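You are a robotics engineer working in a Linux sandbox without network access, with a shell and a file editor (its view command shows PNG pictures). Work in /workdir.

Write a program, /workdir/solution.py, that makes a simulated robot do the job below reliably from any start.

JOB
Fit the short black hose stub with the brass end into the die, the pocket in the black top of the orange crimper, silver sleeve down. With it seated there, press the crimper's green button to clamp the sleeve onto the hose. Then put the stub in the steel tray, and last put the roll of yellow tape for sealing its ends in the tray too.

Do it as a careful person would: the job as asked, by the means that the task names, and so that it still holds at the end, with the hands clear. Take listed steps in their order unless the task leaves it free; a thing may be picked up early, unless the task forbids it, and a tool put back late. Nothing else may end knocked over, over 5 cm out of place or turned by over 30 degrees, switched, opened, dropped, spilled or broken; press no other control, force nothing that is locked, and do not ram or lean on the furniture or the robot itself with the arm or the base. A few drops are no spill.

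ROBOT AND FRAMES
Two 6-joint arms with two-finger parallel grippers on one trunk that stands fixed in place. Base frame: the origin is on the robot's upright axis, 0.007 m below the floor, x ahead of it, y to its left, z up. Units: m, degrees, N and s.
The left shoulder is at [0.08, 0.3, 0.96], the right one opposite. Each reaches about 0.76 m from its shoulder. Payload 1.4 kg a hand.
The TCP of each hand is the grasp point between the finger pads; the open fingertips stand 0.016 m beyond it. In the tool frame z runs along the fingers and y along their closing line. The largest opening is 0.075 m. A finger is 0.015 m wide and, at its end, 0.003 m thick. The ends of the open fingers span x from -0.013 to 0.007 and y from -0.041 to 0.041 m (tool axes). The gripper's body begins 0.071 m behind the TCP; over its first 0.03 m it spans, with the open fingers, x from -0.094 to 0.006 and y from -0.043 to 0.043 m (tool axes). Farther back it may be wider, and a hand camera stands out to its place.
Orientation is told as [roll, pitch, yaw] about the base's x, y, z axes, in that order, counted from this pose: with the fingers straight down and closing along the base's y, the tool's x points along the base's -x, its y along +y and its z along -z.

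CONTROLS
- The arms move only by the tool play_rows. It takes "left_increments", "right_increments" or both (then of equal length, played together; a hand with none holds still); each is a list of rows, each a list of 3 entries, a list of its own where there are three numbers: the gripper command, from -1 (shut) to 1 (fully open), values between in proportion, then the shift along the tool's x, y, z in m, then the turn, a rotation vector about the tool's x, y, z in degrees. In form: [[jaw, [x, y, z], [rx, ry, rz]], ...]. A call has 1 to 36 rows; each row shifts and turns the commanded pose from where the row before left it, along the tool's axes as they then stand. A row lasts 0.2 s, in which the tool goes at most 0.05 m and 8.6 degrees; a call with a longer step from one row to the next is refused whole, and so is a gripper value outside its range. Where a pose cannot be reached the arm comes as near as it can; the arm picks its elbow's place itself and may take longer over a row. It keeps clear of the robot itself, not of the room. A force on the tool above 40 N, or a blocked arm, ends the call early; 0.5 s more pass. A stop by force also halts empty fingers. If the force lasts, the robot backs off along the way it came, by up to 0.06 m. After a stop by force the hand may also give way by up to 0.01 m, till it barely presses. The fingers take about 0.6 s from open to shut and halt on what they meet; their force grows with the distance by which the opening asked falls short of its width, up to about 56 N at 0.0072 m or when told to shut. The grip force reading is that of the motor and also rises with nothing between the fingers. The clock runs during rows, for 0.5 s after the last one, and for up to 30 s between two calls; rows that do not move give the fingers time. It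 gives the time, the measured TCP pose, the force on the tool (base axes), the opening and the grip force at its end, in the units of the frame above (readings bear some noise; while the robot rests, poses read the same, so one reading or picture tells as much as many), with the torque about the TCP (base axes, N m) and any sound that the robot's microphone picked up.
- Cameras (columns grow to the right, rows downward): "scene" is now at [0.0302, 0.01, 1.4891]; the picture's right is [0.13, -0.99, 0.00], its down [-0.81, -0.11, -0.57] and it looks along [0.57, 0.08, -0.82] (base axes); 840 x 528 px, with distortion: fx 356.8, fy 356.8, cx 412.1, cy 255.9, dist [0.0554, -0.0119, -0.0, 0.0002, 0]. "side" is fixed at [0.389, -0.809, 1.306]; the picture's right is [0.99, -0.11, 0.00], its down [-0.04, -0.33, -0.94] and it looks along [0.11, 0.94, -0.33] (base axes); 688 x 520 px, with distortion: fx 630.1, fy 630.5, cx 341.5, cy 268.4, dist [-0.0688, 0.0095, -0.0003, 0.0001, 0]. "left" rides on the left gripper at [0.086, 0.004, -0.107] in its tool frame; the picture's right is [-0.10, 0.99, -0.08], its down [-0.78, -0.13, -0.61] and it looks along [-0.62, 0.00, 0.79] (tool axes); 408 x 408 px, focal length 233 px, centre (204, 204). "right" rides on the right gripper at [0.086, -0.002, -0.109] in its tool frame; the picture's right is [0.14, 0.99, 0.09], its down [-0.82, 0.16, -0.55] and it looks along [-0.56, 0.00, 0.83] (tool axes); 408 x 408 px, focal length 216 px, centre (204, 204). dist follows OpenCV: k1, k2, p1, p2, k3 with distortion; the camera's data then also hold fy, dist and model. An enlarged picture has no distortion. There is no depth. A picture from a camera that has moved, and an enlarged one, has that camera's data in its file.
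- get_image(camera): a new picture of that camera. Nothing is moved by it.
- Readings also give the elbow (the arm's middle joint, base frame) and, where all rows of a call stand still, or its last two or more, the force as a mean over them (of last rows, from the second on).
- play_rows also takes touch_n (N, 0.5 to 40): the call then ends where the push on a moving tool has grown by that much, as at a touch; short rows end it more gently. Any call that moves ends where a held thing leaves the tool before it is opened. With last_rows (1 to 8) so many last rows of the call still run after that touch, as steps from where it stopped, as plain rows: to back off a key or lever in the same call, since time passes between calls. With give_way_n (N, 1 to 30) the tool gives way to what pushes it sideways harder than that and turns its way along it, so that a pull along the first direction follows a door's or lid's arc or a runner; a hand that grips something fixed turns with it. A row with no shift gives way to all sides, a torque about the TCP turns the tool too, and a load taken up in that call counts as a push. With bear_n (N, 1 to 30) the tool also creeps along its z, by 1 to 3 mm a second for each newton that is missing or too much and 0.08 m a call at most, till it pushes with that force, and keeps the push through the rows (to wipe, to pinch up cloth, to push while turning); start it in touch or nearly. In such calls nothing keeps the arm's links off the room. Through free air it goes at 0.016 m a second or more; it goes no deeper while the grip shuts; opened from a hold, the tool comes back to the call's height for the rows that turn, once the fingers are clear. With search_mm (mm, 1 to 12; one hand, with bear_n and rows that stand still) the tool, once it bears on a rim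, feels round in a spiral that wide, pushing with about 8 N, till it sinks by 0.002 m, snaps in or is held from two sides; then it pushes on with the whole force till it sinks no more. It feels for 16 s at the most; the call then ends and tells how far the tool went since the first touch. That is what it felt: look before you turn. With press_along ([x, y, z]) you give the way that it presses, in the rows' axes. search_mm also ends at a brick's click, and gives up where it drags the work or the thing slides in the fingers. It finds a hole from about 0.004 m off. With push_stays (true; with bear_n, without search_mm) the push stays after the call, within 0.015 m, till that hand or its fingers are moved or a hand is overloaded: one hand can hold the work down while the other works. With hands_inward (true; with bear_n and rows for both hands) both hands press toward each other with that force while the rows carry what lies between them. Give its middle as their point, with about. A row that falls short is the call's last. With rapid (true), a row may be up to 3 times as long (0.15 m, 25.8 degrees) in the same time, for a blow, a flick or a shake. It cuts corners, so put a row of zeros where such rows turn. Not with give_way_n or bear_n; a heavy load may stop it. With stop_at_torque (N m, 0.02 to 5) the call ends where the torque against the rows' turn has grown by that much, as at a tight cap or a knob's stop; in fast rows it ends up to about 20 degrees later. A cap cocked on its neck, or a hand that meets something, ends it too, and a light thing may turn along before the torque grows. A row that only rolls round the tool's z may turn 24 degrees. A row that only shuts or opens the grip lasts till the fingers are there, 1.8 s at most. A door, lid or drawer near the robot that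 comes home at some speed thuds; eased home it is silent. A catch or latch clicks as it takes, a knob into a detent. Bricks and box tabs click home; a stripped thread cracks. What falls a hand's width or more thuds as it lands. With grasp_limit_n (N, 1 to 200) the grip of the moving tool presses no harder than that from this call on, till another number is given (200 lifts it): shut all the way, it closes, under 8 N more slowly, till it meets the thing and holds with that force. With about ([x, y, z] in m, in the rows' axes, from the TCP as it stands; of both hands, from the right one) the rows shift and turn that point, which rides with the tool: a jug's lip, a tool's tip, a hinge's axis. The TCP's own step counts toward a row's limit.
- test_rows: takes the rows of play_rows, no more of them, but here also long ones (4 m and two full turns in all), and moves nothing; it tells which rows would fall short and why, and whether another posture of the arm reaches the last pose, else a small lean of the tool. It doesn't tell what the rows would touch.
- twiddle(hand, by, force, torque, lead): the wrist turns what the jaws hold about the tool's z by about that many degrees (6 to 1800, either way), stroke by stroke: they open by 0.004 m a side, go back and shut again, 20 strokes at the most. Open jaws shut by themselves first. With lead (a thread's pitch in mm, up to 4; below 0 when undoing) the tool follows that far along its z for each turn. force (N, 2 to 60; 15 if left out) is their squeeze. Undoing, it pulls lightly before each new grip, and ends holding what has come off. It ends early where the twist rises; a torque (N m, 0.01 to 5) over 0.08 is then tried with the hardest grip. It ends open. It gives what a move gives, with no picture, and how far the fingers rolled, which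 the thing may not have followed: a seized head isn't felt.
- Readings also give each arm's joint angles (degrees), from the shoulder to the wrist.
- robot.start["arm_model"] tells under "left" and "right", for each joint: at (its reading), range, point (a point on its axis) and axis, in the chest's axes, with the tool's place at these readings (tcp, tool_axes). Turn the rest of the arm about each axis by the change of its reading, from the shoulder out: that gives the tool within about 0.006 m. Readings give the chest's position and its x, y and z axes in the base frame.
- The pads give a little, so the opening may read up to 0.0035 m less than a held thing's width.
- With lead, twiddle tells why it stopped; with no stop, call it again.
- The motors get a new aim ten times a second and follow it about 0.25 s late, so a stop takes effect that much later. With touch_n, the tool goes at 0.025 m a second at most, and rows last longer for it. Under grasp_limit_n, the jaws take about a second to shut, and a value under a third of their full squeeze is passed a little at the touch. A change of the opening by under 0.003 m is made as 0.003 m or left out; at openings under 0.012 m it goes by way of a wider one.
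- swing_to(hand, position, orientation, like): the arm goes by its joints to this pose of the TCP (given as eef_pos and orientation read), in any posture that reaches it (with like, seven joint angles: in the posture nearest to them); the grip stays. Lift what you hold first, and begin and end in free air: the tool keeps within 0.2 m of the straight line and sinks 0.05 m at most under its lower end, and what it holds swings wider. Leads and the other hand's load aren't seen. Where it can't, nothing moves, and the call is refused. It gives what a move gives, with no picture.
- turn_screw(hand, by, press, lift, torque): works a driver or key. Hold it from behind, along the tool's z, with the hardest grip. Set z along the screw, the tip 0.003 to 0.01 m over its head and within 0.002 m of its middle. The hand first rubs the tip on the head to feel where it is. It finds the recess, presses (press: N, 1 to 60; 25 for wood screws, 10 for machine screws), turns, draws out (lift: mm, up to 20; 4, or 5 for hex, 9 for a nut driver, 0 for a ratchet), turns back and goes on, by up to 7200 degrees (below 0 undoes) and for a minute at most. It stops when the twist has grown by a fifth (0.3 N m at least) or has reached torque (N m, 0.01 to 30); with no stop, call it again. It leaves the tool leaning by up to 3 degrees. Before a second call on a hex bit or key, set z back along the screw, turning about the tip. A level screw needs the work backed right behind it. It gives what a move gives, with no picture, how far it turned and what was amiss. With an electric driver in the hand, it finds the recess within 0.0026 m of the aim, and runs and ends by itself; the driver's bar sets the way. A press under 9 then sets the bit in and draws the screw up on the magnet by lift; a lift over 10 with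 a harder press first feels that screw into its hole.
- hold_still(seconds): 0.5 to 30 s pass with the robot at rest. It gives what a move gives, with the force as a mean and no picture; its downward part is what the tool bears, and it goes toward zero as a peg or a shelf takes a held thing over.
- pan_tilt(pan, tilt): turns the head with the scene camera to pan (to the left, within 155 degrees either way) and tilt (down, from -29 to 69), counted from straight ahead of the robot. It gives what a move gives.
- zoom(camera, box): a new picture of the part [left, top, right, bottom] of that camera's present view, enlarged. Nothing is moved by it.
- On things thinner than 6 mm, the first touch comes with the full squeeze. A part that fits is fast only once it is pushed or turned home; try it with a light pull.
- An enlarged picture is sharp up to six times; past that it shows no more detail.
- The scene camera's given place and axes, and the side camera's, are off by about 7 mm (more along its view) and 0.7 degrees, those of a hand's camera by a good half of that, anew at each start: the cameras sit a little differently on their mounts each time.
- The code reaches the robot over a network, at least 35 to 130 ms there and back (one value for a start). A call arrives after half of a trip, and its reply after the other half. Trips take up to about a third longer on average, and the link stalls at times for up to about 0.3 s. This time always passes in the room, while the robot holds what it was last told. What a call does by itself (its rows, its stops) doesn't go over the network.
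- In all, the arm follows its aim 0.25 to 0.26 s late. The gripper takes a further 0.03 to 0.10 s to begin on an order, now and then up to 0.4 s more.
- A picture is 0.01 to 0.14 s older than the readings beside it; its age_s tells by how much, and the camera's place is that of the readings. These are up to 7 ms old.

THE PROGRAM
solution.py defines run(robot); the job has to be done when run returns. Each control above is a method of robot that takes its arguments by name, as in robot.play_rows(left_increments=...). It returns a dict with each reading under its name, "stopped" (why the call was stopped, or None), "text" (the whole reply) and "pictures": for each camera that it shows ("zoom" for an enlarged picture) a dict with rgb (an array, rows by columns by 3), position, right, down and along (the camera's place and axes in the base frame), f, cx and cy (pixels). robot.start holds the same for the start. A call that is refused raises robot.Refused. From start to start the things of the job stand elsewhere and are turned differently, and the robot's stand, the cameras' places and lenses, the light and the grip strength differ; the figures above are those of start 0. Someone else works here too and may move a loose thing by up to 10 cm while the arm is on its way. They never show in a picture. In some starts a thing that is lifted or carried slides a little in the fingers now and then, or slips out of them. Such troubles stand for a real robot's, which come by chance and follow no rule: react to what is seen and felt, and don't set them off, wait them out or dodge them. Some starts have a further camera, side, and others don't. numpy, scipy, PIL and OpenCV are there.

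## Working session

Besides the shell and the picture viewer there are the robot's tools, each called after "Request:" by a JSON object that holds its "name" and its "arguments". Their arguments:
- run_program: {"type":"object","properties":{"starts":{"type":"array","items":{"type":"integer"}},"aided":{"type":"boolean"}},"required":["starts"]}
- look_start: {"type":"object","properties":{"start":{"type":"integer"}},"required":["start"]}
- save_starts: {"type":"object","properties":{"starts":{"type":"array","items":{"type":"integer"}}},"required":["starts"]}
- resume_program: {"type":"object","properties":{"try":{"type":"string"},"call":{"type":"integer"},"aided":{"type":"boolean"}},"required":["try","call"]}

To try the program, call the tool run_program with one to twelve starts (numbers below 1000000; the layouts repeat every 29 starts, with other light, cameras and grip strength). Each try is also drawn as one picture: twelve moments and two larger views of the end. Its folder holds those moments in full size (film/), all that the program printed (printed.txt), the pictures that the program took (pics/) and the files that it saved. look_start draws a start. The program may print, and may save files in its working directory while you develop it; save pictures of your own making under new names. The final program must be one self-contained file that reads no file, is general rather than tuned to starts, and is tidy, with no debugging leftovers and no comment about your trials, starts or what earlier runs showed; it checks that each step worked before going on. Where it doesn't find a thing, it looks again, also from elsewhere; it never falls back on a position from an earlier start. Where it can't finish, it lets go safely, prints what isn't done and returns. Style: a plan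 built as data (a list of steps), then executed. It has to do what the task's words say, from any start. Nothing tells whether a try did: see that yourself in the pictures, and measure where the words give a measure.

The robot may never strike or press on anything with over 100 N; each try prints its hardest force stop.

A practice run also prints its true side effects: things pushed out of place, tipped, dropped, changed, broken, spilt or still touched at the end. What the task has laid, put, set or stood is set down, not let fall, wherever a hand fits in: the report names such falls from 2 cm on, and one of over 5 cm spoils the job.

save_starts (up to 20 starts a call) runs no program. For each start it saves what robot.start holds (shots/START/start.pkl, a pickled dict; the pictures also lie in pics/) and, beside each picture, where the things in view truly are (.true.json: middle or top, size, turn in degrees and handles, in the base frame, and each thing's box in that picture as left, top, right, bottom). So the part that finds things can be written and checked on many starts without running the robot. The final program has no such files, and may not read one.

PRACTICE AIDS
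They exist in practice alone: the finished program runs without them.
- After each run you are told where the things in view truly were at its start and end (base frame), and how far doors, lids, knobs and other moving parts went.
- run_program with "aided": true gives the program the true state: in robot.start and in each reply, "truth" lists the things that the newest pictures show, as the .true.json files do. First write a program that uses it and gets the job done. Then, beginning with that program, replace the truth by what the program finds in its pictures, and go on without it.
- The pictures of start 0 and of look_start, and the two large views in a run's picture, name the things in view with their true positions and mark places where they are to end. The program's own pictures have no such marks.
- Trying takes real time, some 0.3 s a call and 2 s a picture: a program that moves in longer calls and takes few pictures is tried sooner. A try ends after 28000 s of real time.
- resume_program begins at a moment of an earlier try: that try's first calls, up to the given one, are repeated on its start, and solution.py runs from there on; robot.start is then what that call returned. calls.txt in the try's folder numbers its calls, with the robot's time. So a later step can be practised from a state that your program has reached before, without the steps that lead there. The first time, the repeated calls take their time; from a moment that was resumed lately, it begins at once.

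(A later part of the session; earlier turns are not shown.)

Request:
{"name": "run_program", "arguments": {"starts": [116,117,118,119,120,121,122,123,124,125]}}

```text
start 116: the program ran to its end; ended at 264 s after 171 calls; force stops 0; side effects: none; picture: runs/028_start116/film.png
truly, at the start (base frame, m): hydraulic hose stub middle [0.474, -0.128, 0.968], turned -103.0 degrees; crimp button middle [0.6, -0.296, 0.923], slid to -0.0 (shut 0.0, open 0.004); parts tray middle [0.499, 0.127, 0.904], turned -7.0 degrees; electrical tape roll middle [0.514, 0.281, 0.896], turned 26.0 degrees; rusty brake rotor middle [0.496, -0.617, 0.905], turned 88.0 degrees; wheel spacer middle [0.766, 0.205, 0.895], turned 37.0 degrees; crimper jaw middle [0.704, -0.24, 0.966], slid to 0.0 (shut 0.0, open 0.018)
truly, at the end (base frame, m): hydraulic hose stub middle [0.469, 0.107, 0.902], turned 69.0 degrees; crimp button middle [0.6, -0.296, 0.923], slid to -0.0 (shut 0.0, open 0.004); parts tray middle [0.499, 0.127, 0.904], turned -7.0 degrees; electrical tape roll middle [0.555, 0.136, 0.9], turned -22.0 degrees; rusty brake rotor middle [0.496, -0.617, 0.905], turned 88.0 degrees
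truly, parts that move: crimp button slides from 0 (shut) to 4 (open) mm: -0 at the start, -0 to 4 on the way, -0 at the end; crimper jaw slides from 0 (shut) to 18 (open) mm: 0 at the start, 0 to 14.1 on the way, 0.7 at the end; drill chuck turns from 0 (shut) to 360 (open) degrees: 0 at the start, 0 to 0 on the way, 0 at the end; drill press switch turns from 0 (shut) to 90 (open) degrees: -0 at the start, -0 to -0 on the way, -0 at the end; drill quill slides from 0 (shut) to 85 (open) mm: -0 at the start, -0 to -0 on the way, -0 at the end
Could not pick up the tape: the roll is no longer where it was.
calls 171 time 262.8

start 117: the program ran to its end; ended at 222 s after 145 calls; force stops 0; side effects: none; picture: runs/028_start117/film.png
truly, at the start (base frame, m): hydraulic hose stub middle [0.462, -0.014, 0.97], turned -87.0 degrees; crimper die top [0.704, -0.041, 0.949], turned -84.0 degrees; crimp button middle [0.616, -0.15, 0.925], slid to -0.0 (shut 0.0, open 0.004); parts tray middle [0.448, 0.183, 0.906], turned -109.0 degrees; electrical tape roll middle [0.484, 0.388, 0.898], turned -62.0 degrees; wheel spacer middle [0.618, 0.459, 0.897], turned 145.0 degrees; rusty brake rotor middle [0.602, -0.51, 0.907], turned 93.0 degrees
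truly, at the end (base frame, m): hydraulic hose stub middle [0.46, 0.166, 0.904], turned -158.0 degrees; crimp button middle [0.616, -0.15, 0.925], slid to -0.0 (shut 0.0, open 0.004); parts tray middle [0.446, 0.183, 0.906], turned -109.0 degrees; electrical tape roll middle [0.401, 0.138, 0.902], turned -97.0 degrees; drill chuck middle [0.572, 0.649, 1.181], turned to 0.0 degrees (shut 0.0, open 360.0); drill press switch middle [0.51, 0.643, 1.359], turned to 0.0 degrees (shut 0.0, open 90.0); drill quill middle [0.572, 0.649, 1.304], slid to -0.0 (shut 0.0, open 0.085); rusty brake rotor middle [0.602, -0.51, 0.907], turned 93.0 degrees; wheel spacer middle [0.618, 0.459, 0.897], turned 145.0 degrees
truly, parts that move: crimp button slides from 0 (shut) to 4 (open) mm: -0 at the start, -0 to 4 on the way, -0 at the end; drill chuck turns from 0 (shut) to 360 (open) degrees: 0 at the start, 0 to 0 on the way, 0 at the end; drill press switch turns from 0 (shut) to 90 (open) degrees: 0 at the start, 0 to 0 on the way, 0 at the end; drill quill slides from 0 (shut) to 85 (open) mm: -0 at the start, -0 to -0 on the way, -0 at the end; drill feed lever turns from 0 (shut) to 85 (open) degrees: -0 at the start, -0 to -0 on the way, -0 at the end; crimper jaw slides from 0 (shut) to 18 (open) mm: 0 at the start, 0 to 14.2 on the way, 0.7 at the end
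calls 145 time 220.5

start 118: the program ran to its end; ended at 240 s after 150 calls; force stops 0; side effects: none; picture: runs/028_start118/film.png
truly, at the start (base frame, m): hydraulic hose stub middle [0.58, -0.174, 0.959], turned -86.0 degrees; crimp button middle [0.736, -0.315, 0.914], slid to -0.0 (shut 0.0, open 0.004); parts tray middle [0.579, 0.058, 0.895], turned -151.0 degrees; electrical tape roll middle [0.54, 0.239, 0.887], turned 54.0 degrees; wheel spacer middle [0.751, 0.287, 0.886], turned 134.0 degrees; crimper jaw middle [0.828, -0.239, 0.957], slid to 0.0 (shut 0.0, open 0.018); drill chuck middle [0.686, 0.485, 1.169], turned to 0.0 degrees (shut 0.0, open 360.0)
truly, at the end (base frame, m): hydraulic hose stub middle [0.539, 0.038, 0.893], turned -106.0 degrees; crimp button middle [0.736, -0.315, 0.914], slid to -0.0 (shut 0.0, open 0.004); parts tray middle [0.579, 0.059, 0.895], turned -151.0 degrees; electrical tape roll middle [0.597, 0.092, 0.891], turned 24.0 degrees; drill press switch middle [0.624, 0.478, 1.348], turned to -0.0 degrees (shut 0.0, open 90.0); drill chuck middle [0.686, 0.485, 1.169], turned to 0.0 degrees (shut 0.0, open 360.0)
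truly, parts that move: crimp button slides from 0 (shut) to 4 (open) mm: -0 at the start, -0 to 4 on the way, -0 at the end; crimper jaw slides from 0 (shut) to 18 (open) mm: 0 at the start, 0 to 14.1 on the way, 0.7 at the end; drill chuck turns from 0 (shut) to 360 (open) degrees: 0 at the start, 0 to 0 on the way, 0 at the end; drill press switch turns from 0 (shut) to 90 (open) degrees: -0 at the start, -0 to -0 on the way, -0 at the end; drill quill slides from 0 (shut) to 85 (open) mm: -0 at the start, -0 to -0 on the way, -0 at the end; drill feed lever turns from 0 (shut) to 85 (open) degrees: -0 at the start, -0 to -0 on the way, -0 at the end
calls 150 time 238.3

start 119: the program ran to its end; ended at 240 s after 159 calls; force stops 0; side effects: none; picture: runs/028_start119/film.png
truly, at the start (base frame, m): hydraulic hose stub middle [0.491, -0.063, 0.953], turned -87.0 degrees; crimp button middle [0.638, -0.21, 0.908], slid to -0.0 (shut 0.0, open 0.004); parts tray middle [0.465, 0.121, 0.89], turned -72.0 degrees; electrical tape roll middle [0.431, 0.418, 0.882], turned -45.0 degrees; crimper jaw middle [0.733, -0.139, 0.951], slid to 0.0 (shut 0.0, open 0.018); rusty brake rotor middle [0.647, -0.626, 0.89], turned 111.0 degrees; wheel spacer middle [0.725, 0.333, 0.88], turned 133.0 degrees
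truly, at the end (base frame, m): hydraulic hose stub middle [0.449, 0.092, 0.888], turned -150.0 degrees; crimp button middle [0.638, -0.21, 0.908], slid to -0.0 (shut 0.0, open 0.004); parts tray middle [0.464, 0.121, 0.89], turned -72.0 degrees; electrical tape roll middle [0.465, 0.178, 0.886], turned -55.0 degrees; drill chuck middle [0.628, 0.591, 1.164], turned to 0.0 degrees (shut 0.0, open 360.0); drill press switch middle [0.565, 0.587, 1.342], turned to -0.0 degrees (shut 0.0, open 90.0); drill quill middle [0.628, 0.591, 1.287], slid to -0.0 (shut 0.0, open 0.085)
truly, parts that move: crimp button slides from 0 (shut) to 4 (open) mm: -0 at the start, -0 to 2.8 on the way, -0 at the end; crimper jaw slides from 0 (shut) to 18 (open) mm: 0 at the start, 0 to 14.2 on the way, 0.7 at the end; drill chuck turns from 0 (shut) to 360 (open) degrees: 0 at the start, 0 to 0 on the way, 0 at the end; drill press switch turns from 0 (shut) to 90 (open) degrees: -0 at the start, -0 to -0 on the way, -0 at the end; drill quill slides from 0 (shut) to 85 (open) mm: -0 at the start, -0 to -0 on the way, -0 at the end; drill feed lever turns from 0 (shut) to 85 (open) degrees: -0 at the start, -0 to -0 on the way, -0 at the end
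Could not pick up the tape: the roll is no longer where it was.
calls 159 time 239.1

start 120: the program ran to its end; ended at 271 s after 168 calls; force stops 0; side effects: none; picture: runs/028_start120/film.png
truly, at the start (base frame, m): hydraulic hose stub middle [0.46, -0.037, 0.951], turned -84.0 degrees; crimper die top [0.694, -0.105, 0.93], turned -93.0 degrees; crimp button middle [0.59, -0.2, 0.906], slid to -0.0 (shut 0.0, open 0.004); parts tray middle [0.491, 0.147, 0.888], turned 92.0 degrees; electrical tape roll middle [0.514, 0.402, 0.88], turned 76.0 degrees; rusty brake rotor middle [0.514, -0.592, 0.888], turned 120.0 degrees; wheel spacer middle [0.704, 0.419, 0.878], turned 117.0 degrees; crimper jaw middle [0.692, -0.139, 0.949], slid to 0.0 (shut 0.0, open 0.018)
truly, at the end (base frame, m): hydraulic hose stub middle [0.465, 0.126, 0.886], turned -161.0 degrees; crimp button middle [0.59, -0.2, 0.906], slid to -0.0 (shut 0.0, open 0.004); parts tray middle [0.491, 0.147, 0.888], turned 92.0 degrees; electrical tape roll middle [0.507, 0.193, 0.884], turned 58.0 degrees; rusty brake rotor middle [0.514, -0.592, 0.888], turned 120.0 degrees; drill chuck middle [0.665, 0.597, 1.162], turned to 0.0 degrees (shut 0.0, open 360.0); drill press switch middle [0.602, 0.6, 1.34], turned to 0.0 degrees (shut 0.0, open 90.0); drill quill middle [0.665, 0.597, 1.285], slid to -0.0 (shut 0.0, open 0.085)
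truly, parts that move: crimp button slides from 0 (shut) to 4 (open) mm: -0 at the start, -0 to 4 on the way, -0 at the end; crimper jaw slides from 0 (shut) to 18 (open) mm: 0 at the start, 0 to 14.2 on the way, 0.7 at the end; drill press switch turns from 0 (shut) to 90 (open) degrees: 0 at the start, 0 to 0 on the way, 0 at the end; drill chuck turns from 0 (shut) to 360 (open) degrees: 0 at the start, 0 to 0 on the way, 0 at the end; drill quill slides from 0 (shut) to 85 (open) mm: -0 at the start, -0 to -0 on the way, -0 at the end; drill feed lever turns from 0 (shut) to 85 (open) degrees: -0 at the start, -0 to -0 on the way, -0 at the end
Could not pick up the tape: the roll is no longer where it was.
calls 168 time 270.0

start 121: the program ran to its end; ended at 266 s after 181 calls; force stops 0; side effects: none; picture: runs/028_start121/film.png
truly, at the start (base frame, m): hydraulic hose stub middle [0.476, -0.087, 0.966], turned -100.0 degrees; crimp button middle [0.604, -0.249, 0.921], slid to -0.0 (shut 0.0, open 0.004); parts tray middle [0.492, 0.113, 0.902], turned -88.0 degrees; electrical tape roll middle [0.462, 0.322, 0.894], turned -155.0 degrees; rusty brake rotor middle [0.529, -0.58, 0.903], turned 94.0 degrees; crimper jaw middle [0.707, -0.189, 0.964], slid to 0.0 (shut 0.0, open 0.018)
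truly, at the end (base frame, m): hydraulic hose stub middle [0.471, 0.088, 0.9], turned -163.0 degrees; crimp button middle [0.604, -0.249, 0.921], slid to -0.0 (shut 0.0, open 0.004); parts tray middle [0.491, 0.113, 0.902], turned -88.0 degrees; electrical tape roll middle [0.507, 0.169, 0.898], turned -171.0 degrees; rusty brake rotor middle [0.529, -0.58, 0.903], turned 94.0 degrees; drill chuck middle [0.689, 0.548, 1.176], turned to 0.0 degrees (shut 0.0, open 360.0)
truly, parts that move: crimp button slides from 0 (shut) to 4 (open) mm: -0 at the start, -0 to 4 on the way, -0 at the end; crimper jaw slides from 0 (shut) to 18 (open) mm: 0 at the start, 0 to 14.1 on the way, 0.7 at the end; drill chuck turns from 0 (shut) to 360 (open) degrees: 0 at the start, 0 to 0 on the way, 0 at the end; drill quill slides from 0 (shut) to 85 (open) mm: -0 at the start, -0 to -0 on the way, -0 at the end
Could not pick up the tape: the roll is no longer where it was.
Could not pick up the tape: the roll slipped out of the fingers.
calls 181 time 265.1

start 122: the program ran to its end; ended at 255 s after 159 calls; force stops 0; side effects: none; picture: runs/028_start122/film.png
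truly, at the start (base frame, m): hydraulic hose stub middle [0.48, -0.041, 0.955], turned -75.0 degrees; crimper die top [0.721, -0.091, 0.934], turned -89.0 degrees; crimp button middle [0.623, -0.192, 0.91], slid to -0.0 (shut 0.0, open 0.004); parts tray middle [0.497, 0.205, 0.892], turned -16.0 degrees; electrical tape roll middle [0.545, 0.385, 0.884], turned -123.0 degrees; rusty brake rotor middle [0.552, -0.554, 0.892], turned 38.0 degrees; wheel spacer middle [0.703, 0.389, 0.882], turned 136.0 degrees
truly, at the end (base frame, m): hydraulic hose stub middle [0.465, 0.191, 0.89], turned 58.0 degrees; crimp button middle [0.623, -0.192, 0.91], slid to -0.0 (shut 0.0, open 0.004); parts tray middle [0.497, 0.205, 0.892], turned -16.0 degrees; electrical tape roll middle [0.558, 0.202, 0.888], turned -130.0 degrees; rusty brake rotor middle [0.552, -0.554, 0.892], turned 38.0 degrees; drill chuck middle [0.65, 0.608, 1.166], turned to 0.0 degrees (shut 0.0, open 360.0); drill press switch middle [0.588, 0.607, 1.344], turned to 0.0 degrees (shut 0.0, open 90.0); drill quill middle [0.65, 0.608, 1.289], slid to -0.0 (shut 0.0, open 0.085)
truly, parts that move: crimp button slides from 0 (shut) to 4 (open) mm: -0 at the start, -0 to 4 on the way, -0 at the end; drill chuck turns from 0 (shut) to 360 (open) degrees: 0 at the start, 0 to 0 on the way, 0 at the end; drill press switch turns from 0 (shut) to 90 (open) degrees: 0 at the start, 0 to 0 on the way, 0 at the end; drill quill slides from 0 (shut) to 85 (open) mm: -0 at the start, -0 to -0 on the way, -0 at the end; drill feed lever turns from 0 (shut) to 85 (open) degrees: -0 at the start, -0 to -0 on the way, -0 at the end; crimper jaw slides from 0 (shut) to 18 (open) mm: 0 at the start, 0 to 14.2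 on the way, 0.7 at the end
calls 159 time 254.1

start 123: the program ran to its end; ended at 223 s after 150 calls; force stops 0; side effects: none; picture: runs/028_start123/film.png
truly, at the start (base frame, m): hydraulic hose stub middle [0.437, -0.139, 0.967], turned -103.0 degrees; crimper die top [0.668, -0.226, 0.946], turned -97.0 degrees; crimp button middle [0.557, -0.313, 0.922], slid to -0.0 (shut 0.0, open 0.004); parts tray middle [0.457, 0.066, 0.904], turned 67.0 degrees; electrical tape roll middle [0.512, 0.28, 0.896], turned 134.0 degrees; crimper jaw middle [0.664, -0.26, 0.965], slid to 0.0 (shut 0.0, open 0.018); rusty brake rotor middle [0.458, -0.63, 0.904], turned 43.0 degrees; wheel spacer middle [0.726, 0.204, 0.894], turned 122.0 degrees
truly, at the end (base frame, m): hydraulic hose stub middle [0.444, 0.036, 0.902], turned -162.0 degrees; crimper die top [0.668, -0.226, 0.946], turned -97.0 degrees; crimp button middle [0.557, -0.313, 0.922], slid to -0.0 (shut 0.0, open 0.004); parts tray middle [0.457, 0.066, 0.904], turned 67.0 degrees; electrical tape roll middle [0.491, 0.109, 0.9], turned 112.0 degrees; rusty brake rotor middle [0.458, -0.63, 0.904], turned 43.0 degrees; drill chuck middle [0.693, 0.476, 1.178], turned to 0.0 degrees (shut 0.0, open 360.0); drill press switch middle [0.631, 0.484, 1.356], turned to 0.0 degrees (shut 0.0, open 90.0)
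truly, parts that move: crimp button slides from 0 (shut) to 4 (open) mm: -0 at the start, -0 to 4 on the way, -0 at the end; crimper jaw slides from 0 (shut) to 18 (open) mm: 0 at the start, 0 to 14.2 on the way, 0.7 at the end; drill chuck turns from 0 (shut) to 360 (open) degrees: 0 at the start, 0 to 0 on the way, 0 at the end; drill press switch turns from 0 (shut) to 90 (open) degrees: 0 at the start, 0 to 0 on the way, 0 at the end; drill quill slides from 0 (shut) to 85 (open) mm: -0 at the start, -0 to -0 on the way, -0 at the end; drill feed lever turns from 0 (shut) to 85 (open) degrees: -0 at the start, -0 to -0 on the way, -0 at the end
calls 150 time 221.6

start 124: the program ran to its end; ended at 259 s after 181 calls; force stops 0; side effects: none; picture: runs/028_start124/film.png
truly, at the start (base frame, m): hydraulic hose stub middle [0.466, -0.046, 0.951], turned -94.0 degrees; crimp button middle [0.613, -0.199, 0.906], slid to -0.0 (shut 0.0, open 0.004); parts tray middle [0.471, 0.145, 0.888], turned -86.0 degrees; electrical tape roll middle [0.445, 0.351, 0.88], turned -85.0 degrees; wheel spacer middle [0.699, 0.402, 0.878], turned 81.0 degrees; rusty brake rotor middle [0.585, -0.618, 0.888], turned 111.0 degrees; crimper jaw middle [0.709, -0.129, 0.949], slid to 0.0 (shut 0.0, open 0.018)
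truly, at the end (base frame, m): hydraulic hose stub middle [0.444, 0.115, 0.886], turned -158.0 degrees; crimp button middle [0.613, -0.199, 0.906], slid to -0.0 (shut 0.0, open 0.004); parts tray middle [0.471, 0.144, 0.888], turned -86.0 degrees; electrical tape roll middle [0.476, 0.192, 0.884], turned -108.0 degrees; drill chuck middle [0.617, 0.602, 1.162], turned to 0.0 degrees (shut 0.0, open 360.0); drill press switch middle [0.554, 0.599, 1.34], turned to -0.0 degrees (shut 0.0, open 90.0); drill quill middle [0.617, 0.602, 1.285], slid to -0.0 (shut 0.0, open 0.085); rusty brake rotor middle [0.585, -0.618, 0.888], turned 111.0 degrees
truly, parts that move: crimp button slides from 0 (shut) to 4 (open) mm: -0 at the start, -0 to 4 on the way, -0 at the end; crimper jaw slides from 0 (shut) to 18 (open) mm: 0 at the start, 0 to 14.2 on the way, 0.7 at the end; drill chuck turns from 0 (shut) to 360 (open) degrees: 0 at the start, 0 to 0 on the way, 0 at the end; drill press switch turns from 0 (shut) to 90 (open) degrees: -0 at the start, -0 to -0 on the way, -0 at the end; drill quill slides from 0 (shut) to 85 (open) mm: -0 at the start, -0 to -0 on the way, -0 at the end; drill feed lever turns from 0 (shut) to 85 (open) degrees: -0 at the start, -0 to -0 on the way, -0 at the end
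Could not pick up the tape: the roll slipped out of the fingers.
calls 181 time 258.1

start 125: the program ran to its end; ended at 238 s after 152 calls; force stops 0; side effects: none; picture: runs/028_start125/film.png
truly, at the start (base frame, m): hydraulic hose stub middle [0.456, -0.03, 0.96], turned -89.0 degrees; crimper die top [0.697, -0.074, 0.939], turned -88.0 degrees; crimp button middle [0.6, -0.176, 0.915], slid to -0.0 (shut 0.0, open 0.004); parts tray middle [0.508, 0.22, 0.896], turned 4.0 degrees; electrical tape roll middle [0.471, 0.437, 0.888], turned -133.0 degrees; rusty brake rotor middle [0.529, -0.515, 0.897], turned 55.0 degrees; wheel spacer middle [0.646, 0.415, 0.887], turned 105.0 degrees; crimper jaw middle [0.698, -0.108, 0.958], slid to 0.0 (shut 0.0, open 0.018)
truly, at the end (base frame, m): hydraulic hose stub middle [0.46, 0.222, 0.894], turned -47.0 degrees; crimp button middle [0.6, -0.176, 0.915], slid to -0.0 (shut 0.0, open 0.004); parts tray middle [0.505, 0.222, 0.896], turned 4.0 degrees; electrical tape roll middle [0.554, 0.217, 0.892], turned 153.0 degrees; rusty brake rotor middle [0.529, -0.515, 0.897], turned 55.0 degrees; drill chuck middle [0.617, 0.624, 1.171], turned to 0.0 degrees (shut 0.0, open 360.0); drill press switch middle [0.555, 0.623, 1.349], turned to 0.0 degrees (shut 0.0, open 90.0); drill quill middle [0.617, 0.624, 1.294], slid to -0.0 (shut 0.0, open 0.085)
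truly, parts that move: crimp button slides from 0 (shut) to 4 (open) mm: -0 at the start, -0 to 1.6 on the way, -0 at the end; crimper jaw slides from 0 (shut) to 18 (open) mm: 0 at the start, 0 to 13.5 on the way, 0.8 at the end; drill chuck turns from 0 (shut) to 360 (open) degrees: 0 at the start, 0 to 0 on the way, 0 at the end; drill press switch turns from 0 (shut) to 90 (open) degrees: 0 at the start, 0 to 0 on the way, 0 at the end; drill quill slides from 0 (shut) to 85 (open) mm: -0 at the start, -0 to -0 on the way, -0 at the end; drill feed lever turns from 0 (shut) to 85 (open) degrees: -0 at the start, -0 to -0 on the way, -0 at the end
calls 152 time 236.8
```

```bash
cd /workdir && python3 summ.py 28 | sed 's/let hnan t mnan,nan//g'
```

```text
116: mount0.43 G17.8 L92/1/-18° off2,1,6 q61  | J14 J14 | G16.5 L78/3/-10°(s7)  | 
      Could not pick up the tape: the roll is no longer where it was.
      G63.2 L0/9 
117: G16.9 L107/13/-14°(s27) off-3,1,4 q58  | J14 J14 | G16.7 L81/-2/-7°(s8) L79/1/-10°(s8)  | G62.9 L0/9 L-5/14(s6) 
118: mount0.44 r:c1.6,l0.5 G17.2 L97/4/-11° st0.44 off12,-4,10 q29  | J14 J14 | G16.5(lag8) L68/12/-6°(s10) L66/17/-6°(s7)  | G63.4 L1/10 L-3/15(s6) 
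119: G18.1 L93/-1/-17° off2,-1,8 q42  | J14 J14 | l:c13.8,l0.0 G17.0 L85/4/-10°(s6) L84/7/-13°(s7)  | 
      Could not pick up the tape: the roll is no longer where it was.
      G62.9 L-2/9 
120: mount0.49 G16.9 L89/3/-20° off-1,-2,3 q65  | J14 J14 | l:c5.3,l0.3 G16.9 L83/-1/-12° L82/3/-14°(s7) L80/8/-18°(s11)  | 
      Could not pick up the tape: the roll is no longer where it was.
      G60.6 L0/10 
121: mount0.48 G17.5 L91/1/-18° L91/2/-19°(s6) L91/1/-18°(s6) off0,-3,2 q62  | J14 J14 | G16.6 L84/1/-12°  | 
      Could not pick up the tape: the roll is no longer where it was.
      G64.6 
      !! call 146 play_rows: stopped in row 5 (left hand): the held thing left the tool; the commanded pose is now the measured one
      
      Could not pick up the tape: the roll slipped out of the fingers.
      G63.9 L-2/10 
122: mount0.48 G16.7 L90/3/-19° off1,-1,8 q52  | J14 J14 | l:c7.7,l0.2 G16.7(lag5) L90/4/-14°(s8) L88/8/-20°(s14)  | G65.4 L-1/10 
123: G17.8 L90/-2/-18° off1,-3,-2 q85  | J14 J14 | G16.6 L81/1/-11°  | G64.9 L-2/10 
124: G17.0 L91/1/-19° off4,2,5 q65  | J14 J14 | l:c3.9,l0.3 G16.4(lag7) L92/-2/-12° L92/0/-11°(s6)  | G65.7 
      !! call 142 play_rows: stopped in row 8 (left hand): the held thing left the tool; the commanded pose is now the measured one
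      
      Could not pick up the tape: the roll slipped out of the fingers.
      G65.1 L-1/9 
125: G17.8 L91/-1/-17° off4,-1,6 q47  | J14 J14 | G16.3 L63/7/-8°(s10) L60/13/-10°(s8)  | G62.9 L-2/14 
```

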